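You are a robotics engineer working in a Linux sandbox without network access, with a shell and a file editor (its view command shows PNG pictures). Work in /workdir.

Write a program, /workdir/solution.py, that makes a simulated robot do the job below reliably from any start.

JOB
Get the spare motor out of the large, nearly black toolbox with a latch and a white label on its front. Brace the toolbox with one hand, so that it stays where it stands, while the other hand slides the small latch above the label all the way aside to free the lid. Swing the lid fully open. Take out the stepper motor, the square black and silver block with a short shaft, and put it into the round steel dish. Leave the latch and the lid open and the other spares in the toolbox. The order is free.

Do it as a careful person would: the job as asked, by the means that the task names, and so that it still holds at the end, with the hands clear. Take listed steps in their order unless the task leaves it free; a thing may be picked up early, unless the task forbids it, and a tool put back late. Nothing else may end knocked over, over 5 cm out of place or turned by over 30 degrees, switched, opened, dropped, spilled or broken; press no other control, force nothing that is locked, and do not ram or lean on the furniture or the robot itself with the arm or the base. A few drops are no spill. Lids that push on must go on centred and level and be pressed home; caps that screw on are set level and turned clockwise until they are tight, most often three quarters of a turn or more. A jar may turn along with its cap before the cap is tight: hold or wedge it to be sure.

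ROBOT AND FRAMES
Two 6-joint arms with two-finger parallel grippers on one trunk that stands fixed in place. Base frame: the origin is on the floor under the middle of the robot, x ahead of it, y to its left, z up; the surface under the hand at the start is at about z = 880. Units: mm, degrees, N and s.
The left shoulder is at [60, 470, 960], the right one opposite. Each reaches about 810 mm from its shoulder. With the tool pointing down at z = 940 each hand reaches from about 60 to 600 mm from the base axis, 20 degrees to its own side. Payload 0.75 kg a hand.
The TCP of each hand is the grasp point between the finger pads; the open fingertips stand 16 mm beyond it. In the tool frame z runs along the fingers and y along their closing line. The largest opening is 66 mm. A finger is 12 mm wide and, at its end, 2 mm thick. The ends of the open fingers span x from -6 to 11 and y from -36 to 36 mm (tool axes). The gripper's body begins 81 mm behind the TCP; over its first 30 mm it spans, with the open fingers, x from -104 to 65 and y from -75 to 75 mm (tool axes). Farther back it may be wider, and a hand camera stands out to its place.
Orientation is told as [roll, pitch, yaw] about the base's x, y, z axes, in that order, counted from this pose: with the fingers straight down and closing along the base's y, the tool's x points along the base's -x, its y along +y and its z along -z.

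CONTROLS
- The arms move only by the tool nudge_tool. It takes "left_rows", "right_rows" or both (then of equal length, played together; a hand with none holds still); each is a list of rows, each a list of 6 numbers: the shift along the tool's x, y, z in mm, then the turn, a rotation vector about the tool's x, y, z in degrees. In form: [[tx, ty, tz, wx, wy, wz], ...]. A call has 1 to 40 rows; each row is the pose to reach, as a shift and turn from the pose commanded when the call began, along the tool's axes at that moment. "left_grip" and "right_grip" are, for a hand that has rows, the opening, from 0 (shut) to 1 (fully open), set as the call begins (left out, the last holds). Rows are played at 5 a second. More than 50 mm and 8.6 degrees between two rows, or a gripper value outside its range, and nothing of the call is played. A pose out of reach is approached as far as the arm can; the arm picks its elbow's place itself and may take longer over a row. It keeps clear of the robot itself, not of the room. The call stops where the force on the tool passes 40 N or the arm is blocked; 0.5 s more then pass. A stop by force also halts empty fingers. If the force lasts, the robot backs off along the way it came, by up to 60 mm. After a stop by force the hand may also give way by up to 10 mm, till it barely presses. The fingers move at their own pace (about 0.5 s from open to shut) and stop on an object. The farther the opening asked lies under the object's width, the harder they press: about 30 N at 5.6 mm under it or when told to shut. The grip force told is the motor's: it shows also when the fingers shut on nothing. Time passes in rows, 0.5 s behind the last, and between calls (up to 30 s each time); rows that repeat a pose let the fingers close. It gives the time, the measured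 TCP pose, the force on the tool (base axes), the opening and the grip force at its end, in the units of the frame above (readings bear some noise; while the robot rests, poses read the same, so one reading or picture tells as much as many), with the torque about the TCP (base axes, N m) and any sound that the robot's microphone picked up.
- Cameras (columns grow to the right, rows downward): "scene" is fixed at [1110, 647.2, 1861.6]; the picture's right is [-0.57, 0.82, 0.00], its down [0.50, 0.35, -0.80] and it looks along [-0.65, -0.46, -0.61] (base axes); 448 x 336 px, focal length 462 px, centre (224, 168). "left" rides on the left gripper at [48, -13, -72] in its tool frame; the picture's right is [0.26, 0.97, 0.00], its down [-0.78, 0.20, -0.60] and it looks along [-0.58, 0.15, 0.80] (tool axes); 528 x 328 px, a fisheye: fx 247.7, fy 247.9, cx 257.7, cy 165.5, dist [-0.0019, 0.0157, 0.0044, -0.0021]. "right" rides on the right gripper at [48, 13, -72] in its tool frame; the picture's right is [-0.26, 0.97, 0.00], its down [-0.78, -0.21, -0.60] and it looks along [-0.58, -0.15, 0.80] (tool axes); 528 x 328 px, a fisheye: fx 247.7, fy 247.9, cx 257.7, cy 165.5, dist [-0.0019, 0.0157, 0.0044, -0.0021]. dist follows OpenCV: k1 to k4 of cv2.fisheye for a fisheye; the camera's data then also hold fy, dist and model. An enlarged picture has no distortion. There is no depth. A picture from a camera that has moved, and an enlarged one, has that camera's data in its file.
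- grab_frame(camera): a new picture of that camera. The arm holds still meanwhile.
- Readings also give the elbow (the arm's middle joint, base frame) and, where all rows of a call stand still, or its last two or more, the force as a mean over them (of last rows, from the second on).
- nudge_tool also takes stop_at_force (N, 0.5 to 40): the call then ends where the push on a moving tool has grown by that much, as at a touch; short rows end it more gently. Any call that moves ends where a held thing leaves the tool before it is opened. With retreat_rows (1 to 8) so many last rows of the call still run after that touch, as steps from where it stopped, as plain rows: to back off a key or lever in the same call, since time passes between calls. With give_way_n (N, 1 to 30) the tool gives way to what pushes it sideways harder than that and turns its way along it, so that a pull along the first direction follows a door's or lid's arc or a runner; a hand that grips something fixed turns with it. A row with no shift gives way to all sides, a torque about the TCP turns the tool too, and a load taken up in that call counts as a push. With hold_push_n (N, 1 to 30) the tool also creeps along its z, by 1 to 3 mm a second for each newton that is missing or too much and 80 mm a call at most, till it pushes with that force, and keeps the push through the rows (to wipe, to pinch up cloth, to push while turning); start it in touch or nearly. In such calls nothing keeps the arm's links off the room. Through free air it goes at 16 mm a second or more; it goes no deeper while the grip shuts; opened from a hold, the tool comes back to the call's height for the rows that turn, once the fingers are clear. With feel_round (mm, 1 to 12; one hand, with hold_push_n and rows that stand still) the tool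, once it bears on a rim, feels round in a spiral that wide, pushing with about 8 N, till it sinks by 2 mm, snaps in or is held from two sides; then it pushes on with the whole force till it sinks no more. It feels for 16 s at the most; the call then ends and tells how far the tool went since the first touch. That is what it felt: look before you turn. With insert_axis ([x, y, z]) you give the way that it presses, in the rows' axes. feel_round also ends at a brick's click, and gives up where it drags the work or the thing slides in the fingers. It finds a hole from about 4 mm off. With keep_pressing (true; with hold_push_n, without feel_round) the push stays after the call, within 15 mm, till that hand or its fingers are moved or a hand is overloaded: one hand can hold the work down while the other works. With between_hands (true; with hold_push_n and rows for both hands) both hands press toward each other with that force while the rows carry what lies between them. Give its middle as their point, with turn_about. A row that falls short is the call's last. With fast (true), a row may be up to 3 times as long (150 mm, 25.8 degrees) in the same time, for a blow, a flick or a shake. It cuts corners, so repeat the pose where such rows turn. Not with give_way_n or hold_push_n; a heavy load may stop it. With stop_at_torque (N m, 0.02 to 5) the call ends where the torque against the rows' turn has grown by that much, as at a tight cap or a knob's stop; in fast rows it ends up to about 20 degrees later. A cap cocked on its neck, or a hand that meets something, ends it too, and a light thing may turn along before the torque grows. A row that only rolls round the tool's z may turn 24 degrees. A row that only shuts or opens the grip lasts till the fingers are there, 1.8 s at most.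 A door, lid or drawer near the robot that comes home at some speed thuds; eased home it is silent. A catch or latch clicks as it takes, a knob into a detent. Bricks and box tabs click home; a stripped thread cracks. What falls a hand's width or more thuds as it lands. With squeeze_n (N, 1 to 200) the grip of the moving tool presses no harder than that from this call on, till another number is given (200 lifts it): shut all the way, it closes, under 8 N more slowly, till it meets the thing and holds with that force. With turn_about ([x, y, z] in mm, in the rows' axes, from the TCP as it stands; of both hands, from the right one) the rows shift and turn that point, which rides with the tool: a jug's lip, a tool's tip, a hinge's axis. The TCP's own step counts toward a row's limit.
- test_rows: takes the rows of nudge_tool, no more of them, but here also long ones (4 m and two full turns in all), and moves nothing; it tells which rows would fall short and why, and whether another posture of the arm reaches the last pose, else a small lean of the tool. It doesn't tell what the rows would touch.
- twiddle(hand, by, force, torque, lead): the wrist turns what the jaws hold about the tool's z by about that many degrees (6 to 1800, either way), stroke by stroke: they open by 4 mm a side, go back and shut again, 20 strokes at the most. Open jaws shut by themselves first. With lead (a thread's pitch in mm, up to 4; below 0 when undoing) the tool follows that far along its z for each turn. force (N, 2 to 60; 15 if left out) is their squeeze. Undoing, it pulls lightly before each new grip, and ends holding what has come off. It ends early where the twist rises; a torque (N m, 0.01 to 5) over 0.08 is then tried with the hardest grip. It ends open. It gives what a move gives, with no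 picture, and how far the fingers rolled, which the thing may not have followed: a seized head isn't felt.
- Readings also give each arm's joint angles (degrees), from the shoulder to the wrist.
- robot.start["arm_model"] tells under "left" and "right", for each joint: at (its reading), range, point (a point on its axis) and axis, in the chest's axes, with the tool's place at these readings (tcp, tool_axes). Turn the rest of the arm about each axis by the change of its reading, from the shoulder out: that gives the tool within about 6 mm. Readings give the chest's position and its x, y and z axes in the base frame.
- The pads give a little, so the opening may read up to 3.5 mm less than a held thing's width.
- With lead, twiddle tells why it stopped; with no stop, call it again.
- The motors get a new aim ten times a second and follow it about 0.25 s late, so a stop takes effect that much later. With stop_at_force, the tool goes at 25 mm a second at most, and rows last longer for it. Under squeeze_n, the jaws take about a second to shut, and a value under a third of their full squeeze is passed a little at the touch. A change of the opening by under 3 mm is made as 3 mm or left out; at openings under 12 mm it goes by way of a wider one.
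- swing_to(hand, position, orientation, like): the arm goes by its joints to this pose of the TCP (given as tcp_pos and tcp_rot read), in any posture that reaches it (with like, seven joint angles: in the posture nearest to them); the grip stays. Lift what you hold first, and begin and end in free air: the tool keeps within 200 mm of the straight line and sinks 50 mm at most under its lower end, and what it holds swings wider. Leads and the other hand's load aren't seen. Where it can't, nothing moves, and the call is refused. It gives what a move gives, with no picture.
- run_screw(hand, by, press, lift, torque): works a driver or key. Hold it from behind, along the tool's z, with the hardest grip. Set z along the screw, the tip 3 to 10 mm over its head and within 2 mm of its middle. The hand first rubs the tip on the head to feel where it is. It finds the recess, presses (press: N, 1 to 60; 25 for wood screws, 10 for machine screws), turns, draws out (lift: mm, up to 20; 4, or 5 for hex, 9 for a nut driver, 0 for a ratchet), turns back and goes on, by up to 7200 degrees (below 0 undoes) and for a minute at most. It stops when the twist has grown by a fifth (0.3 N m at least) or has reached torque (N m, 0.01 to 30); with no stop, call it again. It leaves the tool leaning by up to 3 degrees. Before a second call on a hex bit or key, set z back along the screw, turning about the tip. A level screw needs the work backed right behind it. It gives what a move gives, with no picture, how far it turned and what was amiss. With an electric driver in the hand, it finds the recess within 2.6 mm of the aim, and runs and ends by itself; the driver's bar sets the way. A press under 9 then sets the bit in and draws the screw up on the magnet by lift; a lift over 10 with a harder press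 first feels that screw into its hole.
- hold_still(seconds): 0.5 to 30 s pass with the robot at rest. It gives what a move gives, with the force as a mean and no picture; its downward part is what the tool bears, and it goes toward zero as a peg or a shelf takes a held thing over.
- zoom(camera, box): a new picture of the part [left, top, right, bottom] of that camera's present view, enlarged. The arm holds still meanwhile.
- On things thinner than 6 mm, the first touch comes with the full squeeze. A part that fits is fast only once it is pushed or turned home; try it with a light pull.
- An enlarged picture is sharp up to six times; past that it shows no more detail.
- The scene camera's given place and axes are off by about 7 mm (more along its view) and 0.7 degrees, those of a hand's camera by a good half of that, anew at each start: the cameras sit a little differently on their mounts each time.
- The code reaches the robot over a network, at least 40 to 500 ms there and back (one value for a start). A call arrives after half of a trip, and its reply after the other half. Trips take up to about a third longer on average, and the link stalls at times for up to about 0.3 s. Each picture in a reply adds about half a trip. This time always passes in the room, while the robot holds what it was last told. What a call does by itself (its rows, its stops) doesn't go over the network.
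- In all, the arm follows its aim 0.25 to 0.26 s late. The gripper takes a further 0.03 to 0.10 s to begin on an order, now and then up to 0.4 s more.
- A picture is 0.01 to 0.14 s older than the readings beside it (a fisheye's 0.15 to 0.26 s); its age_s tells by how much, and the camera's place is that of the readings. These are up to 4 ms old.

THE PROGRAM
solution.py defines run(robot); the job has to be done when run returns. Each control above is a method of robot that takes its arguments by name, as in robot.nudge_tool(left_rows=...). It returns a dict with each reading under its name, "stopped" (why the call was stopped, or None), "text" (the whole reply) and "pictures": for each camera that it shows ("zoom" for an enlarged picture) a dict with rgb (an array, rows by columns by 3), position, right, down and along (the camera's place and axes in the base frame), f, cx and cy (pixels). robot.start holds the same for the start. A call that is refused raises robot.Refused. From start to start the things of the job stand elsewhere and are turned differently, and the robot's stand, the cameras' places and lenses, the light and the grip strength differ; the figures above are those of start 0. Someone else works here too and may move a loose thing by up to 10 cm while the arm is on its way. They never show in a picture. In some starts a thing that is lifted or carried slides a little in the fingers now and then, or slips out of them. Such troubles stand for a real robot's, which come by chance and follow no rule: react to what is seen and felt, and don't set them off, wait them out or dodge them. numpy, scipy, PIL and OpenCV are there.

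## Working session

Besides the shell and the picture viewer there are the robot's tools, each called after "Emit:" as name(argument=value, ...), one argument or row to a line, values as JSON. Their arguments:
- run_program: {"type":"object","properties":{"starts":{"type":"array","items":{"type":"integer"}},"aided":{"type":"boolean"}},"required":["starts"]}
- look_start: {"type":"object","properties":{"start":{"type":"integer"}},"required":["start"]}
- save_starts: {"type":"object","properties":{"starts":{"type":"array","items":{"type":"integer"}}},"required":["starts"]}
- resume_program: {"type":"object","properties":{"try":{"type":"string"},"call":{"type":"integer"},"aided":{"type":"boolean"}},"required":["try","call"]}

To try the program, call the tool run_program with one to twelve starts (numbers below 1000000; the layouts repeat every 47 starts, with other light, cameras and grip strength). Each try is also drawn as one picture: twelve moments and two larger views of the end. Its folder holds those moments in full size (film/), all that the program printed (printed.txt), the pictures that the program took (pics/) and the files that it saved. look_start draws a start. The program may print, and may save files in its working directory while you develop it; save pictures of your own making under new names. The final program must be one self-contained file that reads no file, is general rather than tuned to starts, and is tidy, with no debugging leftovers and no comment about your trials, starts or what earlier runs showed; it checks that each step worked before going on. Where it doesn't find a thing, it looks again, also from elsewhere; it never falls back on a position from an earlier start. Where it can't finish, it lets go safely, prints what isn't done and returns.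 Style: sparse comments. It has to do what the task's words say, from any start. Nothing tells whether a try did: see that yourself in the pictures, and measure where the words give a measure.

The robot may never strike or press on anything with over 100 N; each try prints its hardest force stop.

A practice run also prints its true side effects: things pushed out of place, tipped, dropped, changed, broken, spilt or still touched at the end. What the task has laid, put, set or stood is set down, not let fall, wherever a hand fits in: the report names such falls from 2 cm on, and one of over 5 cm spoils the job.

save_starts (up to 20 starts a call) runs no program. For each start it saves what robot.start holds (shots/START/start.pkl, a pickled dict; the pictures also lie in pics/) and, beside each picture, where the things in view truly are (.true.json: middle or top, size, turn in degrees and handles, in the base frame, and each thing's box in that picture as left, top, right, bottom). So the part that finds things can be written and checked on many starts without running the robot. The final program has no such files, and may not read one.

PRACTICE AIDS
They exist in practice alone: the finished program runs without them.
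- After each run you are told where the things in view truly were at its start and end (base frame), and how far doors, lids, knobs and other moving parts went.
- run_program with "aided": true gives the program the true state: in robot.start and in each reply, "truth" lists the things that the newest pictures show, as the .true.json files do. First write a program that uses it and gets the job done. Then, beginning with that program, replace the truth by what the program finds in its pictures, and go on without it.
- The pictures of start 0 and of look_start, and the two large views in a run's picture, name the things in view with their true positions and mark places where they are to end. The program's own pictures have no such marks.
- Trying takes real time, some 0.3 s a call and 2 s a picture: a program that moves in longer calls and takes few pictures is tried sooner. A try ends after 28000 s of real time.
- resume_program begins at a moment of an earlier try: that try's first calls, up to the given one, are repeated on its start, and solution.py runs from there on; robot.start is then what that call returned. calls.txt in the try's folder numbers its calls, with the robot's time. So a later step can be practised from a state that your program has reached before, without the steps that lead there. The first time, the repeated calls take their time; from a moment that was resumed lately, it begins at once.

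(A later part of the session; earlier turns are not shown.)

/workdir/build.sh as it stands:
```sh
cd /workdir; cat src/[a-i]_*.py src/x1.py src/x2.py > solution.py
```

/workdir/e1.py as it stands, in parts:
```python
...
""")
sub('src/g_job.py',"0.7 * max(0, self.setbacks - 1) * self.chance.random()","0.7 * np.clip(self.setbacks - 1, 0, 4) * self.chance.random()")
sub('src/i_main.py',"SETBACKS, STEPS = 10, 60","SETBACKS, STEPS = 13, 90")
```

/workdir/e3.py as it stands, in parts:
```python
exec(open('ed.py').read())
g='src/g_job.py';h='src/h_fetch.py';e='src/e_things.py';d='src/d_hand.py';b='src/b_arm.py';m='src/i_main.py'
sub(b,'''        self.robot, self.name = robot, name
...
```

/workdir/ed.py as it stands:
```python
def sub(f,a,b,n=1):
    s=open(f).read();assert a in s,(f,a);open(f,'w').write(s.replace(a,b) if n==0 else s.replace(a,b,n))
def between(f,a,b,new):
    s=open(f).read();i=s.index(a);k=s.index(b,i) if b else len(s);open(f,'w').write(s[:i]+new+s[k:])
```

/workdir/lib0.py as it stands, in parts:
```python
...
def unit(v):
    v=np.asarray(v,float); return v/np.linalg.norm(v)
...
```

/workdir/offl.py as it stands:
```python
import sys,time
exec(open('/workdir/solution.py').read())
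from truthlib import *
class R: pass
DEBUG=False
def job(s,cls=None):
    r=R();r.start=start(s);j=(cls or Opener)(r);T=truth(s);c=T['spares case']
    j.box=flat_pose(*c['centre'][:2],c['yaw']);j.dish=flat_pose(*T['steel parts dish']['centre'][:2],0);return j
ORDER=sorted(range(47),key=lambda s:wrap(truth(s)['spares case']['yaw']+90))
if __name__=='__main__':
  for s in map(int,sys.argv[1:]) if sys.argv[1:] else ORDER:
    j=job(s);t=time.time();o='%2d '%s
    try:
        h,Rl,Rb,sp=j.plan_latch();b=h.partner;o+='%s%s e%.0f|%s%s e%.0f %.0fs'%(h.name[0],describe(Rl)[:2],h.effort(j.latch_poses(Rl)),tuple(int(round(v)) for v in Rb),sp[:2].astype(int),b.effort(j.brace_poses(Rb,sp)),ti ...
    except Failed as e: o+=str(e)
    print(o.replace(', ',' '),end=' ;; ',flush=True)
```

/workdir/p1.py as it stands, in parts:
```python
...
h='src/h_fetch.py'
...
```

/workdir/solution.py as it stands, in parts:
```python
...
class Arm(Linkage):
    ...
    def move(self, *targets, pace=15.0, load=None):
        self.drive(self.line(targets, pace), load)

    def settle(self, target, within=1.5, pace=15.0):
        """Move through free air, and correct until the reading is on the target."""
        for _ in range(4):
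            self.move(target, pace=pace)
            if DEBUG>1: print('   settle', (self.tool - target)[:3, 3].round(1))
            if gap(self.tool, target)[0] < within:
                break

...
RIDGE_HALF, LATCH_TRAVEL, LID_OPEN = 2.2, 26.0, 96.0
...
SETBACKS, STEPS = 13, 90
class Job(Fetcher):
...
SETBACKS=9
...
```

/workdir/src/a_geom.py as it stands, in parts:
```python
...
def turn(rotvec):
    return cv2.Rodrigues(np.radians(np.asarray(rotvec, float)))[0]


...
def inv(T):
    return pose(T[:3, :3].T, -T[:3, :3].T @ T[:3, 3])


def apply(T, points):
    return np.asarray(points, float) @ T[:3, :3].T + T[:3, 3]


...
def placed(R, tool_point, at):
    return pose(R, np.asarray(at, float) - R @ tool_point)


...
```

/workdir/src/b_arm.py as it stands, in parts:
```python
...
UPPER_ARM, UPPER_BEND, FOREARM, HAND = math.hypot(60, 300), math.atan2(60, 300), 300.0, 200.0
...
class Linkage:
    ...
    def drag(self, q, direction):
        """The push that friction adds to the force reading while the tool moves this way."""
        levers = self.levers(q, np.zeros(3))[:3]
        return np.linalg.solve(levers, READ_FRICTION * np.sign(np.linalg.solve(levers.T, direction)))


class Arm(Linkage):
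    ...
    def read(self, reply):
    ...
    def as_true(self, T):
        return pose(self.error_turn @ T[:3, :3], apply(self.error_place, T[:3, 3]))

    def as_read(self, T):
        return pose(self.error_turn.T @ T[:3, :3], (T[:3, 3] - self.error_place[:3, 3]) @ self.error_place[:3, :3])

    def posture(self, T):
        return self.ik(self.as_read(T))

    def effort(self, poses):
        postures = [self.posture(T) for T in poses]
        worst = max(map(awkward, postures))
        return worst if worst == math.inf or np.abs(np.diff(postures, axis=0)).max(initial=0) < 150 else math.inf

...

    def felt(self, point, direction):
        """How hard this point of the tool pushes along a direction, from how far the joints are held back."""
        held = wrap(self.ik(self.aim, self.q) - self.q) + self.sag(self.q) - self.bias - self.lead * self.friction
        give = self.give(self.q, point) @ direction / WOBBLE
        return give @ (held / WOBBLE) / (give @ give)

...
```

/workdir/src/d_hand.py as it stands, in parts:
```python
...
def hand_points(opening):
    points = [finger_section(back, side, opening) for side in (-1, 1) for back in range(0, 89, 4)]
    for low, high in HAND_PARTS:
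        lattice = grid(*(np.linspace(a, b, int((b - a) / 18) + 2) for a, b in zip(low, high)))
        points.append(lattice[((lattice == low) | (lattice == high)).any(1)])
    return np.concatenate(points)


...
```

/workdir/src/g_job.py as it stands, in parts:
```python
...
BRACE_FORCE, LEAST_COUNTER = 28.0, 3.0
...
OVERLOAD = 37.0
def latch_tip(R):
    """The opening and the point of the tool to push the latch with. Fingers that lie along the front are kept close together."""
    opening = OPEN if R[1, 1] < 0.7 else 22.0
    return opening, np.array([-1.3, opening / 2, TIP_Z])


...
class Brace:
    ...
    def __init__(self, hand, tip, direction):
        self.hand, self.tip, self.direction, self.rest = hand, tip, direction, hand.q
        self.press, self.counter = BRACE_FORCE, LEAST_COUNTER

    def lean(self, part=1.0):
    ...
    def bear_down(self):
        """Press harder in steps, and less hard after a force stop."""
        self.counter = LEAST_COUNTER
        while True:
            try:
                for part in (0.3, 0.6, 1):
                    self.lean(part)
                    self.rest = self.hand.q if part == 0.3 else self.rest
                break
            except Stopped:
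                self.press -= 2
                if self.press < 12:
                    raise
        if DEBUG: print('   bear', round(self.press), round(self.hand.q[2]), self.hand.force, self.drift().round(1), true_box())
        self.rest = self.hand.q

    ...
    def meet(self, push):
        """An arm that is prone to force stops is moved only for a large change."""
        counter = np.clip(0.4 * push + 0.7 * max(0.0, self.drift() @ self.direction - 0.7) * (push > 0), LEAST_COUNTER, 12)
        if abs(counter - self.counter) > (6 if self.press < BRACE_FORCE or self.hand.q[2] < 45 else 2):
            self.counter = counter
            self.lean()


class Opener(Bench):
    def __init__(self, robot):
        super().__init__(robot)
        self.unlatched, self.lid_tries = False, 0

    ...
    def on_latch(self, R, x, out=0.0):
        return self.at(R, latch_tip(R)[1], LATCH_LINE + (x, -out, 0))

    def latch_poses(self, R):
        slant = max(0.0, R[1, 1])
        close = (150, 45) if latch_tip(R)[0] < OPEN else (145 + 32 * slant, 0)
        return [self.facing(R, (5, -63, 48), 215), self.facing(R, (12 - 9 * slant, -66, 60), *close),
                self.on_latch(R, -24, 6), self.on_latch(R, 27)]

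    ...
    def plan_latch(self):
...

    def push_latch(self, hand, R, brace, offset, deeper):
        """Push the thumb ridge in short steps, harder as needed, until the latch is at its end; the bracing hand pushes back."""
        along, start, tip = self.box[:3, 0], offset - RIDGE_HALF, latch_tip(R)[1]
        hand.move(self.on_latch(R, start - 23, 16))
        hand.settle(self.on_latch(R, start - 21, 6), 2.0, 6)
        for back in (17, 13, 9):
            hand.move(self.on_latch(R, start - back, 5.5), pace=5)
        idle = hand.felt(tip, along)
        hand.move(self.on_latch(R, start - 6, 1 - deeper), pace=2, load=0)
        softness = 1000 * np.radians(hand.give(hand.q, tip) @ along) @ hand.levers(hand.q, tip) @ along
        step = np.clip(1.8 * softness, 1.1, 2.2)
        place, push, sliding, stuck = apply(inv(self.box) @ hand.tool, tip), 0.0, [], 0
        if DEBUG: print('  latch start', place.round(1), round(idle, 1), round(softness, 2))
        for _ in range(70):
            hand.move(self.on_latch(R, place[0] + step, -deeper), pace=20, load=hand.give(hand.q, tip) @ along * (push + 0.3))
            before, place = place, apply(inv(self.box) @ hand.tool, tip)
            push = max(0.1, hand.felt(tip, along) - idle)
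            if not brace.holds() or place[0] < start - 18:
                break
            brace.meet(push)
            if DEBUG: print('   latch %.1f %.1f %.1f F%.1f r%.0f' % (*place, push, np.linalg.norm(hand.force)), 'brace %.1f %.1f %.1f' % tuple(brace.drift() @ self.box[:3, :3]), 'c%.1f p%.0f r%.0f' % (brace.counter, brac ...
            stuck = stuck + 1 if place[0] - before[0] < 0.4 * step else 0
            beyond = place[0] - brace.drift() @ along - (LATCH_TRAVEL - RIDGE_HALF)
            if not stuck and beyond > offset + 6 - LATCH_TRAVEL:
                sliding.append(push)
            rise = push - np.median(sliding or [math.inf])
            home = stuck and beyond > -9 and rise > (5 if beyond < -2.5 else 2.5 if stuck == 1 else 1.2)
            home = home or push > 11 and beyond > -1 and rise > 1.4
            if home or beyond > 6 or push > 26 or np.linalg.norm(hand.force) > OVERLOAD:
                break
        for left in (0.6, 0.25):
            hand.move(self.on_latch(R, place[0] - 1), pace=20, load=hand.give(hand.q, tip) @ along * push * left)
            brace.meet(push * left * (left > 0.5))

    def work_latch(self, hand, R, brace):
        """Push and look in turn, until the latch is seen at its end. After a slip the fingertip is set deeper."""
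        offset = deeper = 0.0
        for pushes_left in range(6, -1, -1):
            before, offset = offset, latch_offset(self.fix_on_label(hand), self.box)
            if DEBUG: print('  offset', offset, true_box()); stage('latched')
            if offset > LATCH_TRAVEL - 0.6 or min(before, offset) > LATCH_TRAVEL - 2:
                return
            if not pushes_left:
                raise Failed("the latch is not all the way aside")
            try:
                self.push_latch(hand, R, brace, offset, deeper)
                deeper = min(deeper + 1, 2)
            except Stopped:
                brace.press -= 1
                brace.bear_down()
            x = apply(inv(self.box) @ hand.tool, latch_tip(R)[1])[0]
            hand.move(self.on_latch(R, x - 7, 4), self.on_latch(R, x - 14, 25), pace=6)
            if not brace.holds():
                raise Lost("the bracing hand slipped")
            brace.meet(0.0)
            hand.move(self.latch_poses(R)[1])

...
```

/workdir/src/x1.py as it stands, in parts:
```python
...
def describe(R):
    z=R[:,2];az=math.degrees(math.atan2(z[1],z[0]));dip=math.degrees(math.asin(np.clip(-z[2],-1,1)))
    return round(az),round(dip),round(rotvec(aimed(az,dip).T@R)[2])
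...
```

```bash
cd /workdir; cp -r src src_bak10; cat > e15.py <<'E'
exec(open('ed.py').read())
f='src/b_arm.py'
sub(f,'''    def felt(self''','''    def span(self, T):
        """How far the wrist is from the shoulder at this pose; that sets the elbow's angle."""
        return math.dist(apply(self.as_read(T), -HAND * Z), self.shoulder)

    def swivelled(self, T, point, span):
        """The pose, turned about this point of the tool till the arm has this span."""
        T = self.as_read(T)
        pivot = apply(T, point)
        arm, hand = self.shoulder - pivot, apply(T, -HAND * Z) - pivot
        cosines = np.array([arm @ hand, (arm @ arm + hand @ hand - span ** 2) / 2]) / np.linalg.norm(arm) / np.linalg.norm(hand)
        angle = np.diff(np.degrees(np.arccos(np.clip(cosines, -1, 1))))
        return self.as_true(placed(turn(angle * unit(np.cross(arm, hand))), pivot, pivot) @ T)

    def felt(self''')
E
python3 e15.py; sh build.sh; cat > offs.py <<'E'
exec(open('offl.py').read().split("if __name__")[0])
for s in ORDER[int(sys.argv[1])::2]:
    j=job(s)
    try: h,Rl,st,sp=j.plan_latch()
    except Failed: print(s,'NO');continue
    op,tip=latch_tip(Rl);span=max(h.span(j.on_latch(Rl,x)) for x in(-17,26));al=j.box[:3,0]
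    P=[h.swivelled(j.on_latch(Rl,x,o),tip,span) for x,o in((-25,6),(-2,0),(26,0))]
    shank=lambda T:np.min(-63-apply(inv(j.box)@T,hand_points(round(op)))[:,1]+99*(apply(inv(j.box)@T,hand_points(round(op)))[:,2]>105))
    print('%2d'%s,h.name[0],describe(Rl)[:2],'drag%.0f'%np.linalg.norm(h.drag(h.posture(j.on_latch(Rl,24)),al)),*[str(describe(j.box[:3,:3].T@T[:3,:3])).replace(' ','') for T in P],'e%.1f/%.1f'%(h.effort(j.latch_poses(Rl)[2:]),h.effort(P)),'room',*['%.0f'%shank(T) for T in P+[j.on_latch(Rl,0)]],flush=True)
E
python3 offs.py 0 > o1.txt & python3 offs.py 1 > o2.txt; wait; cat o1.txt o2.txt
```

```text
21 l (78, 37) drag17 (80,37,1) (74,38,-3) (66,40,-8) e0.0/0.0 room 15 9 9 9
41 l (78, 37) drag15 (79,37,1) (75,39,-2) (69,41,-7) e0.0/0.0 room 15 9 9 9
27 l (71, 37) drag15 (71,37,0) (69,38,-1) (66,41,-4) e0.0/0.0 room 15 9 9 9
40 l (57, 31) drag16 (56,32,-1) (56,32,0) (55,33,-1) e0.0/0.0 room 15 9 9 9
24 l (85, 44) drag19 (89,50,2) (87,47,1) (85,44,0) e0.2/0.0 room 16 10 10 10
 7 l (85, 25) drag16 (93,32,3) (89,28,1) (85,25,0) e0.4/0.1 room 14 10 10 10
15 l (78, 31) drag19 (90,38,5) (84,35,3) (78,31,0) e0.0/0.0 room 16 10 9 9
10 r (85, 37) drag17 (87,36,1) (81,38,-3) (72,40,-8) e0.0/0.0 room 16 10 9 10
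30 r (78, 37) drag16 (80,37,1) (73,38,-3) (64,39,-9) e0.0/0.0 room 16 9 9 9
 9 r (85, 31) drag16 (86,30,1) (81,32,-2) (74,35,-7) e0.0/0.0 room 16 10 9 10
12 r (85, 31) drag17 (87,31,1) (81,32,-2) (73,33,-7) e0.0/0.0 room 16 10 9 10
 0 r (78, 37) drag15 (79,37,0) (75,39,-2) (69,42,-6) e0.0/0.0 room 15 9 9 9
28 r (78, 37) drag15 (79,37,0) (75,39,-2) (71,42,-5) e0.0/0.0 room 15 9 9 9
35 r (78, 31) drag16 (79,31,0) (75,32,-2) (69,35,-6) e0.0/0.0 room 15 9 9 9
11 r (71, 37) drag15 (71,37,0) (69,38,-1) (66,41,-4) e0.0/0.0 room 15 9 9 9
46 r (71, 37) drag16 (70,38,0) (70,38,-1) (68,40,-2) e0.2/0.0 room 15 9 9 9
18 r (64, 37) drag16 (63,38,-1) (63,38,-1) (62,39,-1) e0.2/0.0 room 15 9 9 9
33 r (57, 31) drag16 (56,32,-1) (56,32,0) (56,32,-1) e0.2/0.1 room 15 9 9 9
 6 r (85, 44) drag15 (87,50,1) (86,47,1) (85,44,0) e2.0/1.0 room 16 10 10 10
 3 r (85, 44) drag16 (89,50,2) (87,47,1) (85,44,0) e0.9/0.3 room 16 10 10 10
32 r (85, 37) drag15 (94,44,5) (90,41,2) (85,37,0) e0.0/0.0 room 15 10 10 10
45 r (78, 37) drag17 (92,44,8) (85,41,4) (78,37,0) e0.0/0.0 room 16 10 9 9
 2 r (71, 37) drag20 (87,42,9) (79,40,5) (71,37,0) e0.0/0.0 room 16 9 9 9
38 r (36, 25) drag27 (50,33,6) (44,30,3) (36,25,0) e0.0/0.0 room 15 9 9 9
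39 l (71, 37) drag17 (73,37,1) (67,38,-3) (59,39,-8) e0.0/0.0 room 15 9 9 9
20 l (78, 31) drag16 (78,31,0) (76,33,-1) (73,36,-4) e0.0/0.0 room 15 9 9 9
42 l (71, 31) drag16 (70,31,0) (70,32,-1) (68,35,-2) e0.1/0.0 room 15 9 9 9
17 l (64, 31) drag16 (63,32,-1) (63,32,-1) (62,33,-1) e0.2/0.0 room 15 9 9 9
19 l (85, 25) drag18 (94,32,3) (89,28,1) (85,25,0) e0.5/0.2 room 13 10 10 10
34 l (78, 44) drag19 (82,51,2) (80,47,1) (78,44,0) e0.4/0.0 room 16 10 9 9
22 l (71, 31) drag19 (83,39,5) (77,35,3) (71,31,0) e0.0/0.0 room 16 9 9 9
 5 r (85, 37) drag18 (87,36,1) (81,38,-3) (73,40,-8) e0.0/0.0 room 16 10 9 10
 8 r (78, 37) drag18 (80,37,1) (74,38,-3) (65,39,-8) e0.0/0.0 room 15 9 9 9
23 r (78, 37) drag16 (80,37,1) (74,38,-3) (66,40,-8) e0.0/0.0 room 15 9 9 9
36 r (78, 37) drag16 (79,36,1) (74,38,-2) (67,41,-7) e0.0/0.0 room 15 9 9 9
 4 r (78, 37) drag15 (79,37,1) (74,38,-2) (68,41,-7) e0.0/0.0 room 15 9 9 9
16 r (78, 37) drag16 (79,37,0) (75,39,-2) (71,42,-5) e0.0/0.0 room 15 9 9 9
14 r (78, 37) drag15 (78,37,0) (76,39,-1) (73,42,-4) e0.0/0.0 room 15 9 9 9
13 r (71, 37) drag15 (71,37,0) (69,38,-1) (66,41,-4) e0.0/0.0 room 15 9 9 9
44 r (71, 44) drag15 (70,45,-1) (70,45,-1) (69,47,-2) e0.1/0.0 room 15 9 9 9
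29 r (71, 37) drag15 (71,37,0) (69,38,-1) (67,41,-3) e0.0/0.0 room 15 9 9 9
37 r (71, 37) drag15 (71,37,0) (70,38,-1) (68,40,-2) e0.2/0.0 room 15 9 9 9
26 r (85, 44) drag16 (88,50,1) (86,47,1) (85,44,0) e1.4/0.6 room 16 10 10 10
31 r (85, 44) drag15 (91,51,3) (88,47,2) (85,44,0) e0.5/0.1 room 16 10 10 10
 1 r (71, 31) drag18 (85,37,7) (78,34,3) (71,31,0) e0.0/0.0 room 16 9 9 9
25 r (78, 37) drag18 (94,42,9) (86,40,5) (78,37,0) e0.0/0.0 room 16 10 9 9
43 NO
```

```bash
cd /workdir; cat > e16.py <<'E'
exec(open('ed.py').read())
f='src/g_job.py'
sub(f,'''    def push_latch(self, hand, R, brace, offset, deeper):
        """Push the thumb ridge in short steps, harder as needed, until the latch is at its end; the bracing hand pushes back."""
        along, start, tip = self.box[:3, 0], offset - RIDGE_HALF, latch_tip(R)[1]
        hand.move(self.on_latch(R, start - 23, 16))
        hand.settle(self.on_latch(R, start - 21, 6), 2.0, 6)
        for back in (17, 13, 9):
            hand.move(self.on_latch(R, start - back, 5.5), pace=5)
        idle = hand.felt(tip, along)
        hand.move(self.on_latch(R, start - 6, 1 - deeper), pace=2, load=0)
''','''    def push_latch(self, hand, R, brace, offset, deeper):
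        """Push the thumb ridge in short steps, harder as needed, until the latch is at its end; the bracing hand pushes back.
        The hand swivels so that the elbow stays still: its friction would use up much of the force limit."""
        along, start, tip = self.box[:3, 0], offset - RIDGE_HALF, latch_tip(R)[1]

        def at(x, out=0.0, span=None):
            return hand.swivelled(self.on_latch(R, x, out), tip, span or hand.span(hand.tool))

        widest = max(hand.span(self.on_latch(R, x)) for x in (start - 15, LATCH_TRAVEL))
        hand.move(at(start - 23, 16, widest))
        hand.settle(at(start - 21, 6, widest), 2.0, 6)
        hand.lead[2] = 0
        for back in (17, 13, 9):
            hand.move(at(start - back, 5.5), pace=5)
        idle = hand.felt(tip, along)
        hand.move(at(start - 6, 1 - deeper), pace=2, load=0)
''')
sub(f,'hand.move(self.on_latch(R, place[0] + step, -deeper), pace=20','hand.move(at(place[0] + step, -deeper), pace=20')
sub(f,'hand.move(self.on_latch(R, place[0] - 1), pace=20','hand.move(at(place[0] - 1), pace=20')
sub(f,"F%.1f r%.0f' % (*place, push, np.linalg.norm(hand.force))","F%.1f r%.0f e%.1f' % (*place, push, np.linalg.norm(hand.force), hand.q[2])")
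E
python3 e16.py; sh build.sh; cat > src/y6.py <<'E'

def step(self):
    if self.unlatched: self.setbacks=99
    else: old(self)
old=Job.step;Job.step=step;SETBACKS=1
E
cat src/y6.py >> solution.py; python3 -c "import solution"
```

```text
(no output)
```

Emit:
run_program(
  starts=[508,509,502,485],
  aided=true,
)

```text
start 508: the program ran to its end; ended at 264 s after 227 calls; force stops 2, the hardest at 40 N; side effects: none; picture: runs/049_start508/film.png
truly, at the start (base frame, mm): spares case middle [561.0, 20.0, 924.0], turned 30.0 degrees; spares case latch middle [597.0, -41.0, 965.0], slid to 0.0 (shut 0.0, open 26.0); spares case lid middle [560.0, 22.0, 977.0], turned to -0.0 degrees (shut 0.0, open 96.0); steel parts dish middle [298.0, 104.0, 901.0], turned -8.0 degrees; glass wash jar middle [540.0, 470.0, 925.0], turned -90.0 degrees; frame corner middle [506.0, 300.0, 889.0], turned -90.0 degrees; wire brush middle [540.0, 690.0, 900.0], turned -87.0 degrees; empty spool middle [655.0, 535.0, 903.0], turned -82.0 degrees
truly, at the end (base frame, mm): spares case middle [586.0, 38.0, 924.0], turned 41.0 degrees; spares case latch middle [633.0, -14.0, 965.0], slid to 1.5 (shut 0.0, open 26.0); spares case lid middle [584.0, 40.0, 977.0], turned to -0.0 degrees (shut 0.0, open 96.0); steel parts dish middle [298.0, 104.0, 901.0], turned -8.0 degrees; glass wash jar middle [540.0, 470.0, 925.0], turned -90.0 degrees; frame corner middle [506.0, 300.0, 889.0], turned -90.0 degrees; wire brush middle [540.0, 690.0, 900.0], turned -87.0 degrees
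truly, parts that move: spares case latch slides from 0 (shut) to 26 (open) mm: 0 at the start, 0 to 1.5 on the way, 1.5 at the end; spares case lid turns from 0 (shut) to 96 (open) degrees: -0 at the start, -0 to -0 on the way, -0 at the end; frame corner screw turns from 0 (shut) to 1440 (open) degrees: 0 at the start, 0 to 0 on the way, 0 at the end; printer menu dial turns from 0 (shut) to 240 (open) degrees: 0 at the start, 0 to 0 on the way, 0 at the end; printer door turns from 0 (shut) to 100 (open) degrees: 57.1 at the start, 57.1 to 57.1 on the way, 57.1 at the end; filament dryer dial turns from 0 (shut) to 180 (open) degrees: 0 at the start, 0 to 0 on the way, 0 at the end
Setback: the latch is not all the way aside|Setback: found no way to the latch with the toolbox braced|Not done: the latch is not aside; the lid is not fully open; the motor is not in the dish

start 509: the program ran to its end; ended at 113 s after 67 calls; force stops 1, the hardest at 40 N; side effects: none; picture: runs/049_start509/film.png
truly, at the start (base frame, mm): spares case middle [423.0, 47.0, 924.0], turned 180.0 degrees; spares case latch middle [424.0, 118.0, 965.0], slid to 0.0 (shut 0.0, open 26.0); spares case lid middle [424.0, 44.0, 977.0], turned to -0.0 degrees (shut 0.0, open 96.0); steel parts dish middle [332.0, 311.0, 901.0], turned -142.0 degrees; frame corner middle [551.0, 350.0, 889.0], turned -90.0 degrees
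truly, at the end (base frame, mm): spares case middle [419.0, 47.0, 924.0], turned -178.0 degrees; spares case latch middle [390.0, 117.0, 965.0], slid to 26.0 (shut 0.0, open 26.0); spares case lid middle [419.0, 45.0, 977.0], turned to -0.0 degrees (shut 0.0, open 96.0); steel parts dish middle [332.0, 311.0, 901.0], turned -142.0 degrees; frame corner middle [551.0, 350.0, 889.0], turned -90.0 degrees
truly, parts that move: spares case latch slides from 0 (shut) to 26 (open) mm: 0 at the start, 0 to 26 on the way, 26 at the end; spares case lid turns from 0 (shut) to 96 (open) degrees: -0 at the start, -0 to -0 on the way, -0 at the end; frame corner screw turns from 0 (shut) to 1440 (open) degrees: -0 at the start, -0 to -0 on the way, -0 at the end; filament dryer dial turns from 0 (shut) to 180 (open) degrees: 0 at the start, 0 to 0 on the way, 0 at the end
Not done: the lid is not fully open; the motor is not in the dish

start 502: the program ran to its end; ended at 94 s after 72 calls; force stops 0; side effects: none; picture: runs/049_start502/film.png
truly, at the start (base frame, mm): spares case middle [492.0, -154.0, 924.0], turned -28.0 degrees; spares case latch middle [459.0, -217.0, 965.0], slid to 0.0 (shut 0.0, open 26.0); spares case lid middle [493.0, -152.0, 977.0], turned to -0.0 degrees (shut 0.0, open 96.0); steel parts dish middle [361.0, 178.0, 901.0], turned 15.0 degrees; glass wash jar middle [540.0, 570.0, 925.0], turned -90.0 degrees; frame corner screw middle [520.0, 325.0, 902.0], turned to -0.0 degrees (shut 0.0, open 1440.0); frame corner middle [551.0, 303.0, 889.0], turned -90.0 degrees
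truly, at the end (base frame, mm): spares case middle [492.0, -149.0, 924.0], turned -27.0 degrees; spares case latch middle [484.0, -224.0, 965.0], slid to 26.0 (shut 0.0, open 26.0); spares case lid middle [493.0, -147.0, 977.0], turned to -0.0 degrees (shut 0.0, open 96.0); steel parts dish middle [361.0, 178.0, 901.0], turned 15.0 degrees; glass wash jar middle [540.0, 570.0, 925.0], turned -90.0 degrees; frame corner middle [551.0, 303.0, 889.0], turned -90.0 degrees
truly, parts that move: spares case latch slides from 0 (shut) to 26 (open) mm: 0 at the start, 0 to 26 on the way, 26 at the end; spares case lid turns from 0 (shut) to 96 (open) degrees: -0 at the start, -0 to -0 on the way, -0 at the end; frame corner screw turns from 0 (shut) to 1440 (open) degrees: -0 at the start, -0 to -0 on the way, -0 at the end; printer door turns from 0 (shut) to 100 (open) degrees: 57.1 at the start, 57.1 to 57.1 on the way, 57.1 at the end; printer menu dial turns from 0 (shut) to 240 (open) degrees: 0 at the start, 0 to 0 on the way, 0 at the end; side camera turns from -40 (shut) to 40 (open) degrees: -0 at the start, -0 to -0 on the way, -0 at the end
Not done: the lid is not fully open; the motor is not in the dish

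start 485: the program ran to its end; ended at 87 s after 73 calls; force stops 0; side effects: none; picture: runs/049_start485/film.png
truly, at the start (base frame, mm): spares case middle [384.0, -85.0, 924.0], turned -114.0 degrees; spares case latch middle [320.0, -56.0, 965.0], slid to 0.0 (shut 0.0, open 26.0); spares case lid middle [387.0, -86.0, 977.0], turned to -0.0 degrees (shut 0.0, open 96.0); steel parts dish middle [373.0, 180.0, 901.0], turned -114.0 degrees; glass wash jar middle [540.0, 420.0, 925.0], turned -90.0 degrees; wire brush middle [540.0, 640.0, 900.0], turned -87.0 degrees; frame corner middle [551.0, 304.0, 889.0], turned -90.0 degrees; empty spool middle [655.0, 485.0, 903.0], turned -82.0 degrees
truly, at the end (base frame, mm): spares case middle [386.0, -90.0, 924.0], turned -113.0 degrees; spares case latch middle [311.0, -85.0, 965.0], slid to 26.0 (shut 0.0, open 26.0); spares case lid middle [388.0, -90.0, 977.0], turned to -0.0 degrees (shut 0.0, open 96.0); steel parts dish middle [373.0, 180.0, 901.0], turned -114.0 degrees; glass wash jar middle [540.0, 420.0, 925.0], turned -90.0 degrees; frame corner screw middle [520.0, 326.0, 902.0], turned to -0.0 degrees (shut 0.0, open 1440.0); wire brush middle [540.0, 640.0, 900.0], turned -87.0 degrees; frame corner middle [551.0, 304.0, 889.0], turned -90.0 degrees; empty spool middle [655.0, 485.0, 903.0], turned -82.0 degrees
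truly, parts that move: spares case latch slides from 0 (shut) to 26 (open) mm: 0 at the start, 0 to 26 on the way, 26 at the end; spares case lid turns from 0 (shut) to 96 (open) degrees: -0 at the start, -0 to -0 on the way, -0 at the end; frame corner screw turns from 0 (shut) to 1440 (open) degrees: -0 at the start, -0 to -0 on the way, -0 at the end
Not done: the lid is not fully open; the motor is not in the dish
```

```bash
cd /workdir; sh build.sh; sed -n 10,110p runs/049_start508/out.txt | cut -c1-120; for s in 509 502 485; do echo $s; grep -E "^   latch|latch start|REPLY" runs/049_start$s/out.txt | awk 'NR%2==1' | cut -c1-110; done
```

```text
plan to the latch with the toolbox braced 14.1
== latch
latch right (36, 25, 0) brace [-69.  36. -90.] [ 50 -22 105]
  anchor right [-0.6  7.1  5.9] [ 2.2 -0.5  2.7] 9 3
  outline 0.78
  anchor left [-23.7  13.4  26. ] [ 0.3 -0.1  0.4] 38 0
  brace [-73.  36. -90.] [  0 -22 105]
  anchor right [-0.7 -4.  -5. ] [-0.7  1.   0.3] 6 3
   bear 28 44 [ 9.2 -3.9 27.5] [-0.5  1.1 -1.8] T 2 -3 0 L0.0
  anchor right [-1.2  3.   0.2] [-0.3 -0.3  1. ] 9 4
  offset 0.25 T 2 -3 0 L0.0
== latched
  latch start [ -7.2 -73.4  88.2] -0.6 0.43
   latch -5.6 -73.5 87.8 F0.1 r23 e58.0 brace -0.2 0.2 -0.4 c3.0 p28 r31 T 2 -3 0 L0.0
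   latch -3.2 -73.1 89.2 F0.1 r15 e58.0 brace -0.3 0.2 -0.4 c3.0 p28 r30 T 2 -3 0 L0.0
   latch -1.5 -73.5 87.8 F0.1 r22 e58.0 brace -0.3 0.2 -0.4 c3.0 p28 r30 T 2 -3 0 L0.0
   latch -0.3 -73.4 87.7 F2.0 r19 e57.6 brace -0.0 0.3 -0.4 c3.0 p28 r29 T 2 -3 0 L0.0
   latch 0.2 -73.4 87.7 F3.7 r22 e57.7 brace 0.2 0.4 -0.5 c3.0 p28 r30 T 2 -3 0 L0.0
   latch 1.3 -73.1 87.8 F5.0 r14 e57.7 brace 0.8 0.6 -0.5 c3.0 p28 r34 T 2 -4 0 L0.1
   latch 1.5 -73.1 87.7 F7.2 r32 e57.8 brace 1.1 0.8 -0.5 c3.0 p28 r33 T 3 -3 0 L0.1
   latch 1.8 -73.3 87.6 F9.5 r37 e57.8 brace 1.4 0.9 -0.5 c3.0 p28 r33 T 3 -3 0 L0.2
  anchor right [-1.3 -0.9 -0.2] [ 0.1 -0.1 -0.6] 9 4
  offset -0.25 T 3 -3 0 L0.2
== latched
  latch start [ -8.  -73.2  84.8] -0.7 0.44
   latch -7.6 -72.4 84.0 F2.1 r16 e56.9 brace 1.0 1.1 -0.2 c3.0 p28 r29 T 3 -3 0 L0.2
   latch -5.7 -72.7 84.4 F1.6 r17 e57.0 brace 1.0 1.0 -0.2 c3.0 p28 r28 T 3 -3 0 L0.2
   latch -4.3 -72.7 84.0 F2.0 r12 e57.0 brace 1.0 1.0 -0.2 c3.0 p28 r28 T 3 -3 0 L0.2
   latch -2.4 -72.9 85.2 F1.4 r4 e57.0 brace 1.0 1.0 -0.2 c3.0 p28 r29 T 3 -3 0 L0.2
   latch -0.4 -73.2 86.4 F0.3 r5 e57.1 brace 0.9 1.0 -0.2 c3.0 p28 r29 T 3 -3 0 L0.2
   latch 0.7 -72.9 85.2 F1.0 r9 e57.2 brace 1.2 1.1 -0.3 c3.0 p28 r29 T 3 -3 0 L0.2
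   latch 1.1 -73.1 85.2 F2.8 r9 e57.3 brace 1.3 1.1 -0.4 c3.0 p28 r28 T 3 -3 0 L0.3
   latch 2.2 -72.9 85.1 F3.0 r13 e57.4 brace 2.2 1.7 -0.4 c3.0 p28 r27 T 3 -3 0 L0.3
   latch 2.1 -72.9 84.7 F4.9 r28 e57.7 brace 2.3 1.6 -0.5 c3.0 p28 r28 T 3 -3 0 L0.3
   latch 2.9 -72.8 85.0 F6.6 r12 e57.5 brace 2.9 1.8 -0.4 c3.0 p28 r29 T 3 -2 0 L0.4
   latch 2.8 -72.8 85.1 F9.2 r21 e57.7 brace 2.8 1.7 -0.3 c3.0 p28 r29 T 4 -2 0 L0.4
   latch 4.4 -72.5 85.1 F9.6 r12 e57.7 brace 4.2 2.4 -0.2 c3.0 p28 r29 T 5 -2 1 L0.5
   latch 5.0 -72.2 85.1 F11.8 r13 e57.7 brace 4.7 2.5 -0.2 c3.0 p28 r29 T 6 -2 1 L0.5
   latch 6.2 -72.4 85.0 F12.7 r16 e57.8 brace 5.7 2.6 -0.3 c3.0 p28 r27 T 6 -1 1 L0.5
REPLY left stopped in row 2 (left hand): the force on the tool passed its limit at 40 N (the readings are from after the
REPLY left stopped in row 2 (left hand): the force on the tool passed its limit at 40 N (the readings are from after the
   bear 25 46 [ 21.8 -14.5  24.5] [-2.4  1.1 -1.6] T 8 -1 2 L0.9
  anchor right [-8.9 -6.8  0.5] [-0.  -0.1 -2.2] 14 2
  offset 0.25 T 8 -1 2 L0.9
== latched
  latch start [ -8.  -72.2  87.3] -0.1 0.43
   latch -6.3 -72.0 88.6 F0.1 r21 e50.2 brace -0.2 0.5 -0.5 c3.0 p25 r26 T 8 -1 2 L0.9
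   latch -3.6 -71.7 90.8 F0.1 r5 e50.0 brace -0.2 0.5 -0.5 c3.0 p25 r26 T 8 -1 2 L0.9
   latch -2.5 -71.6 89.5 F0.5 r28 e49.8 brace -0.2 0.5 -0.5 c3.0 p25 r25 T 8 -1 2 L0.9
   latch -0.2 -72.2 89.6 F0.1 r14 e49.4 brace -0.3 0.6 -0.5 c3.0 p25 r25 T 8 -1 2 L0.9
   latch 0.0 -72.0 88.8 F1.7 r29 e49.6 brace -0.2 0.7 -0.5 c3.0 p25 r25 T 8 -1 2 L0.9
   latch 0.8 -71.8 89.1 F3.2 r6 e49.3 brace -0.1 0.8 -0.5 c3.0 p25 r24 T 8 -0 2 L0.9
   latch 1.3 -71.9 88.9 F4.6 r37 e49.3 brace 0.4 0.9 -0.3 c3.0 p25 r24 T 8 -0 2 L1.0
  anchor right [ 0.1 -1.6 -0.9] [-0.1  0.2 -0.1] 14 2
  offset 0.25 T 8 -0 2 L1.0
== latched
  latch start [ -8.5 -72.5  83.6] 0.4 0.44
   latch -6.1 -72.6 85.9 F0.1 r20 e50.1 brace -0.4 1.1 0.0 c3.0 p25 r22 T 7 0 2 L1.0
   latch -4.3 -72.7 85.6 F0.1 r11 e50.0 brace -0.5 1.2 0.0 c3.0 p25 r21 T 7 0 2 L1.0
   latch -2.6 -72.3 84.9 F0.1 r5 e49.9 brace -0.5 1.2 0.0 c3.0 p25 r23 T 7 0 2 L1.0
   latch -1.3 -72.4 83.6 F0.1 r16 e50.0 brace -0.5 1.2 0.0 c3.0 p25 r22 T 7 0 2 L1.0
   latch -0.1 -72.3 83.4 F0.1 r7 e49.8 brace -0.3 1.2 0.0 c3.0 p25 r21 T 7 0 2 L1.0
   latch 0.0 -72.3 83.3 F1.4 r23 e49.9 brace -0.3 1.3 -0.1 c3.0 p25 r21 T 7 0 2 L1.0
   latch 0.2 -72.3 83.3 F2.6 r26 e49.9 brace -0.3 1.3 0.0 c3.0 p25 r19 T 7 0 2 L1.0
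   latch 1.3 -72.3 83.6 F2.5 r10 e49.8 brace 0.2 1.6 0.0 c3.0 p25 r18 T 8 -0 3 L1.1
   latch 1.8 -72.2 83.5 F2.9 r11 e50.1 brace 0.7 1.7 0.0 c3.0 p25 r18 T 9 1 3 L1.1
   latch 1.9 -72.2 83.5 F3.7 r32 e50.2 brace 1.2 1.8 -0.3 c3.0 p25 r20 T 9 1 3 L1.1
   latch 2.7 -72.0 83.7 F4.4 r9 e50.1 brace 1.8 2.1 -0.3 c3.0 p25 r20 T 9 1 3 L1.2
   latch 3.4 -71.8 83.5 F5.1 r8 e50.2 brace 2.3 2.4 -0.2 c3.0 p25 r19 T 10 1 3 L1.2
   latch 4.2 -72.1 83.6 F5.2 r16 e50.1 brace 2.7 2.6 -0.2 c3.0 p25 r20 T 10 1 3 L1.2
   latch 4.3 -72.0 83.6 F6.6 r20 e50.1 brace 2.8 2.6 -0.2 c3.0 p25 r20 T 10 1 3 L1.3
   latch 5.5 -71.5 83.8 F6.5 r4 e50.1 brace 3.9 2.8 -0.2 c3.0 p25 r20 T 11 2 4 L1.3
   latch 6.1 -71.4 83.8 F7.8 r9 e50.3 brace 4.3 2.9 -0.2 c3.0 p25 r20 T 11 2 4 L1.3
   latch 7.0 -71.3 83.9 F8.7 r19 e50.3 brace 4.9 3.3 -0.2 c3.0 p25 r20 T 11 2 4 L1.4
   latch 7.4 -71.1 83.8 F9.7 r33 e50.3 brace 5.3 3.4 -0.2 c3.0 p25 r19 T 11 2 4 L1.4
   latch 8.6 -71.3 83.9 F9.8 r39 e50.0 brace 6.1 3.7 -0.4 c3.0 p25 r20 T 13 2 5 L1.4
  anchor right [-9.9 -6.  -1.1] [-0.   0.2 -2.4] 25 2
  offset 0.75 T 13 2 5 L1.4
== latched
  latch start [-10.7 -70.8  75. ] 3.7 0.44
   latch -10.4 -70.9 75.8 F0.1 r14 e45.2 brace 6.4 3.2 2.3 c3.0 p25 r1 T 13 2 5 L1.4
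   latch -10.5 -70.7 76.2 F0.1 r13 e45.0 brace 6.4 3.2 2.3 c3.0 p25 r2 T 13 2 5 L1.4
   latch -10.3 -70.6 76.4 F0.1 r13 e45.1 brace 6.4 3.2 2.3 c3.0 p25 r1 T 13 2 5 L1.4
   latch -10.2 -70.5 76.7 F0.1 r16 e45.1 brace 6.4 3.2 2.3 c3.0 p25 r2 T 13 2 5 L1.4
   latch -10.4 -70.8 77.1 F0.1 r17 e45.0 brace 6.4 3.2 2.3 c3.0 p25 r1 T 13 2 5 L1.4
   latch -10.3 -70.7 77.4 F0.1 r16 e45.1 brace 6.4 3.2 2.3 c3.0 p25 r0 T 13 2 5 L1.4
   latch -10.3 -70.5 77.8 F0.1 r17 e45.1 brace 6.4 3.2 2.3 c3.0 p25 r0 T 13 2 5 L1.4
   latch -10.2 -70.4 78.1 F0.1 r15 e45.0 brace 6.5 3.3 2.3 c3.0 p25 r1 T 13 2 5 L1.4
   latch -10.4 -70.5 78.7 F0.1 r6 e45.2 brace 6.5 3.3 2.3 c3.0 p25 r1 T 13 2 5 L1.4
   latch -10.4 -70.7 79.2 F0.1 r7 e45.1 brace 6.5 3.3 2.3 c3.0 p25 r2 T 13 2 5 L1.4
   latch -10.3 -71.0 79.6 F0.1 r8 e45.0 brace 6.5 3.3 2.3 c3.0 p25 r1 T 13 2 5 L1.4
   latch -10.2 -70.8 79.7 F0.1 r32 e45.0 brace 6.5 3.3 2.3 c3.0 p25 r1 T 13 2 5 L1.4
   latch -10.8 -70.5 78.9 F0.1 r35 e45.2 brace 6.5 3.3 2.3 c3.0 p25 r1 T 13 2 5 L1.4
   latch -11.3 -70.4 77.3 F0.1 r34 e45.6 brace 6.5 3.3 2.3 c3.0 p25 r1 T 13 2 5 L1.4
   latch -11.5 -70.4 77.4 F0.1 r33 e45.5 brace 6.5 3.3 2.3 c3.0 p25 r1 T 13 2 5 L1.4
   latch -11.6 -70.3 77.5 F0.1 r32 e45.5 brace 6.5 3.3 2.3 c3.0 p25 r1 T 13 2 5 L1.4
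   latch -12.1 -70.0 76.9 F0.1 r36 e45.9 brace 6.5 3.3 2.3 c3.0 p25 r1 T 13 2 5 L1.4
   latch -12.2 -70.0 77.0 F0.1 r33 e46.0 brace 6.5 3.3 2.3 c3.0 p25 r0 T 13 2 5 L1.4
   latch -12.9 -69.6 76.7 F0.1 r36 e46.3 brace 6.5 3.3 2.3 c3.0 p25 r1 T 13 2 5 L1.4
   latch -13.5 -70.7 76.5 F0.1 r35 e46.7 brace 6.5 3.3 2.3 c3.0 p25 r1 T 13 2 5 L1.4
   latch -14.6 -70.6 77.1 F0.1 r34 e47.1 brace 6.5 3.3 2.3 c3.0 p25 r1 T 13 2 5 L1.4
509
REPLY right stopped in row 2 (right hand): the force on the tool passed its limit at 40 N (the readings are fr
   latch -10.3 -76.0 83.7 F3.3 r8 e92.7 brace 0.3 1.1 -0.0 c3.0 p26 r17 T -0 1 0 L0.0
   latch -4.2 -75.6 83.9 F4.4 r12 e92.8 brace 0.2 1.5 -0.2 c3.0 p26 r18 T -0 1 0 L0.0
   latch -1.5 -75.4 85.0 F7.7 r15 e93.0 brace 0.5 1.7 -0.2 c3.0 p26 r19 T -0 1 0 L0.0
   latch -1.2 -75.3 84.7 F12.5 r26 e93.1 brace 0.9 1.9 -0.0 c3.0 p26 r17 T -0 2 0 L0.1
   latch 1.0 -75.6 84.9 F15.8 r20 e93.1 brace 2.4 1.9 0.2 c3.0 p26 r19 T 2 1 0 L0.2
   latch 8.0 -76.6 82.7 F17.0 r25 e93.2 brace 3.8 1.4 0.1 c9.1 p26 r21 T 3 0 1 L5.1
   latch 15.4 -76.4 83.3 F17.5 r23 e93.3 brace 3.7 1.5 0.0 c9.1 p26 r21 T 3 0 1 L11.5
   latch 21.7 -75.7 85.3 F18.8 r27 e93.3 brace 3.6 1.7 0.0 c9.1 p26 r21 T 3 0 1 L17.6
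   latch 30.1 -75.7 83.1 F18.5 r25 e93.6 brace 3.5 1.8 0.0 c9.1 p26 r22 T 3 0 1 L25.8
502
  latch start [ -7.7 -74.6  85.9] 0.2 1.58
   latch -2.6 -74.2 85.9 F0.1 r9 e110.6 brace -0.0 0.3 0.0 c3.0 p28 r24 T 0 0 0 L0.0
   latch -2.3 -73.7 85.9 F2.9 r11 e110.6 brace 0.0 0.5 -0.1 c3.0 p28 r25 T 0 0 0 L0.0
   latch -2.0 -73.3 85.9 F5.2 r12 e110.7 brace 0.5 0.7 0.0 c3.0 p28 r26 T -0 1 1 L0.1
   latch -1.0 -72.3 86.0 F7.4 r10 e110.9 brace 0.7 1.2 -0.1 c3.0 p28 r24 T -0 2 1 L0.1
   latch 1.3 -71.7 86.0 F9.5 r10 e110.9 brace 1.0 1.5 -0.2 c3.0 p28 r25 T -0 2 1 L1.8
   latch 2.3 -71.3 86.2 F12.6 r19 e110.9 brace 1.2 1.8 -0.3 c5.4 p28 r25 T 0 4 1 L2.4
   latch 6.0 -71.3 86.2 F14.3 r17 e110.9 brace 1.3 1.7 -0.3 c5.4 p28 r26 T 0 4 2 L5.7
   latch 10.2 -71.4 86.2 F15.8 r17 e110.9 brace 1.3 1.7 -0.3 c5.4 p28 r25 T 0 4 2 L9.7
   latch 15.4 -71.4 86.4 F16.3 r21 e110.8 brace 1.3 1.6 -0.3 c5.4 p28 r26 T 0 4 2 L14.8
   latch 22.6 -71.3 86.4 F15.4 r22 e110.7 brace 1.3 1.6 -0.3 c5.4 p28 r26 T 1 3 2 L21.8
   latch 27.1 -71.2 86.4 F17.0 r21 e110.6 brace 1.4 1.6 -0.3 c5.4 p28 r26 T 1 3 2 L26.0
485
  latch start [ -7.  -76.4  82.4] 0.2 1.82
   latch -1.8 -75.5 83.3 F0.3 r23 e82.2 brace 0.5 0.9 -0.1 c3.0 p28 r26 T 1 1 0 L0.0
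   latch -1.3 -75.1 83.4 F1.0 r22 e82.3 brace 0.8 1.5 -0.1 c3.0 p28 r25 T 1 1 0 L0.0
   latch -0.7 -74.4 83.5 F2.0 r18 e82.3 brace 1.2 2.1 -0.2 c3.0 p28 r26 T 1 3 0 L0.1
   latch -0.6 -74.2 83.6 F3.3 r27 e82.2 brace 1.5 2.4 -0.2 c3.0 p28 r26 T 1 3 0 L0.1
   latch -0.2 -74.2 83.5 F4.6 r25 e82.1 brace 1.6 2.4 -0.2 c3.0 p28 r26 T 1 3 0 L0.2
   latch 2.2 -74.0 83.3 F5.2 r19 e82.1 brace 1.5 3.1 -0.2 c3.0 p28 r26 T 2 3 0 L2.0
   latch 4.8 -73.9 83.3 F5.7 r24 e82.1 brace 1.6 3.2 -0.1 c3.0 p28 r26 T 2 3 0 L4.5
   latch 7.8 -74.1 83.1 F5.9 r6 e82.2 brace 1.7 3.3 -0.1 c3.0 p28 r27 T 2 3 0 L6.9
   latch 10.3 -74.0 84.4 F6.6 r4 e82.2 brace 2.0 3.0 0.0 c3.0 p28 r26 T 2 3 0 L9.2
   latch 14.7 -73.8 85.5 F6.2 r32 e82.0 brace 2.2 3.1 0.0 c3.0 p28 r26 T 2 3 0 L13.4
   latch 18.7 -73.8 80.5 F6.2 r26 e81.9 brace 2.3 3.2 0.0 c3.0 p28 r26 T 2 3 0 L17.0
   latch 22.7 -73.8 81.6 F6.2 r30 e81.9 brace 2.3 3.3 0.0 c3.0 p28 r26 T 3 3 0 L20.8
   latch 28.0 -73.9 84.7 F5.4 r4 e81.8 brace 2.4 3.6 0.0 c3.0 p28 r27 T 3 3 0 L25.7
   latch 28.8 -73.5 81.7 F6.6 r26 e81.8 brace 2.7 4.0 0.0 c3.0 p28 r28 T 3 3 0 L26.0
```

```bash
cd /workdir; cp src_bak10/g_job.py src/g_job.py; cat > e17.py <<'E'
exec(open('ed.py').read())
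f='src/g_job.py'
sub(f,'''    def push_latch(self, hand, R, brace, offset, deeper):
        """Push the thumb ridge in short steps, harder as needed, until the latch is at its end; the bracing hand pushes back."""
        along, start, tip = self.box[:3, 0], offset - RIDGE_HALF, latch_tip(R)[1]
        hand.move(self.on_latch(R, start - 23, 16))
        hand.settle(self.on_latch(R, start - 21, 6), 2.0, 6)
        for back in (17, 13, 9):
            hand.move(self.on_latch(R, start - back, 5.5), pace=5)
        idle = hand.felt(tip, along)
        hand.move(self.on_latch(R, start - 6, 1 - deeper), pace=2, load=0)
''','''    def stroke(self, hand, R, start):
        """A function for the poses of a push, in their order. Where the elbow's friction adds too much to the force reading,
        the hand swivels, so that the elbow turns slowly the other way."""
        first, last = (self.on_latch(R, x) for x in (start - 15, LATCH_TRAVEL))
        if not self.overloaded and np.linalg.norm(hand.drag(hand.posture(last), self.box[:3, 0])) < 23:
            return functools.partial(self.on_latch, R)
        first, last = hand.span(first), hand.span(last)
        spans = itertools.count(last + 12, -0.35) if last > first else itertools.count(first, 0.35)
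        return lambda x, out: hand.swivelled(self.on_latch(R, x, out), latch_tip(R)[1], next(spans))

    def push_latch(self, hand, R, brace, offset, deeper):
        """Push the thumb ridge in short steps, harder as needed, until the latch is at its end; the bracing hand pushes back."""
        along, start, tip = self.box[:3, 0], offset - RIDGE_HALF, latch_tip(R)[1]
        at = self.stroke(hand, R, start)
        hand.move(at(start - 23, 16))
        hand.settle(at(start - 21, 6), 2.0, 6)
        for back in (17, 13, 9):
            hand.move(at(start - back, 5.5), pace=5)
        idle = hand.felt(tip, along)
        hand.move(at(start - 6, 1 - deeper), pace=2, load=0)
''')
sub(f,'hand.move(self.on_latch(R, place[0] + step, -deeper), pace=20','hand.move(at(place[0] + step, -deeper), pace=20')
sub(f,'hand.move(self.on_latch(R, place[0] - 1), pace=20','hand.move(at(place[0] - 1, 0), pace=20')
sub(f,'''            if home or beyond > 6 or push > 26 or np.linalg.norm(hand.force) > OVERLOAD:
                break
''','''            if home or beyond > 6 or push > 26:
                break
            if np.linalg.norm(hand.force) > OVERLOAD:
                self.overloaded |= beyond < -8
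                break
''')
sub(f,'self.unlatched, self.lid_tries = False, 0','self.unlatched, self.overloaded, self.lid_tries = False, False, 0')
sub(f,"F%.1f r%.0f' % (*place, push, np.linalg.norm(hand.force))","F%.1f r%.0f e%.1f' % (*place, push, np.linalg.norm(hand.force), hand.q[2])")
sub(f,'''        self.press, self.counter = BRACE_FORCE, LEAST_COUNTER
''','''        self.press, self.counter = np.interp(hand.q[2], (40, 55), (20, BRACE_FORCE)), LEAST_COUNTER
''')
sub(f,'''        """An arm that is prone to force stops is moved only for a large change."""
''','''        """An arm that has had a force stop is moved only for a large change."""
''')
sub(f,"(6 if self.press < BRACE_FORCE or self.hand.q[2] < 45 else 2)","(5 if self.stops else 2)")
sub(f,"self.hand, self.tip, self.direction, self.rest = hand, tip, direction, hand.q","self.hand, self.tip, self.direction, self.rest, self.stops = hand, tip, direction, hand.q, 0")
sub(f,'''                self.press -= 2
''','''                self.press, self.stops = self.press - 2, self.stops + 1
''')
sub(f,'''                brace.press -= 1
''','''                brace.press, brace.stops = brace.press - 1, brace.stops + 1
''')
E
python3 e17.py; sh build.sh; cat src/y6.py >> solution.py; python3 -c "import solution"; python3 - <<'E'
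import re,glob
o=[]
for f in sorted(glob.glob('/workdir/runs/04[0-8]_start*/out.txt')):
    s=open(f).read();m=re.findall(r'bear (\d+) (\d+)',s)
    if m: o.append((int(m[0][1]),int(f.split('start')[1][:-8])%47,'/'.join(a for a,b in m[:4])))
print(' '.join('e%d:L%d:%s'%x for x in sorted(o) if x[0]<66 or x[2]!='28'))
E
```

```text
e42:L1:24 e43:L38:28/28/27/24 e46:L3:28 e49:L6:28 e49:L32:28/27 e50:L26:28 e52:L38:28 e53:L25:28 e53:L33:28 e54:L5:28 e55:L21:28 e55:L31:28 e57:L2:28 e57:L25:28 e57:L25:28/27 e57:L39:26 e58:L46:28 e59:L2:28 e61:L45:28 e62:L18:28 e62:L45:28 e64:L11:28 e64:L41:26 e65:L10:28 e113:L15:28/27
```

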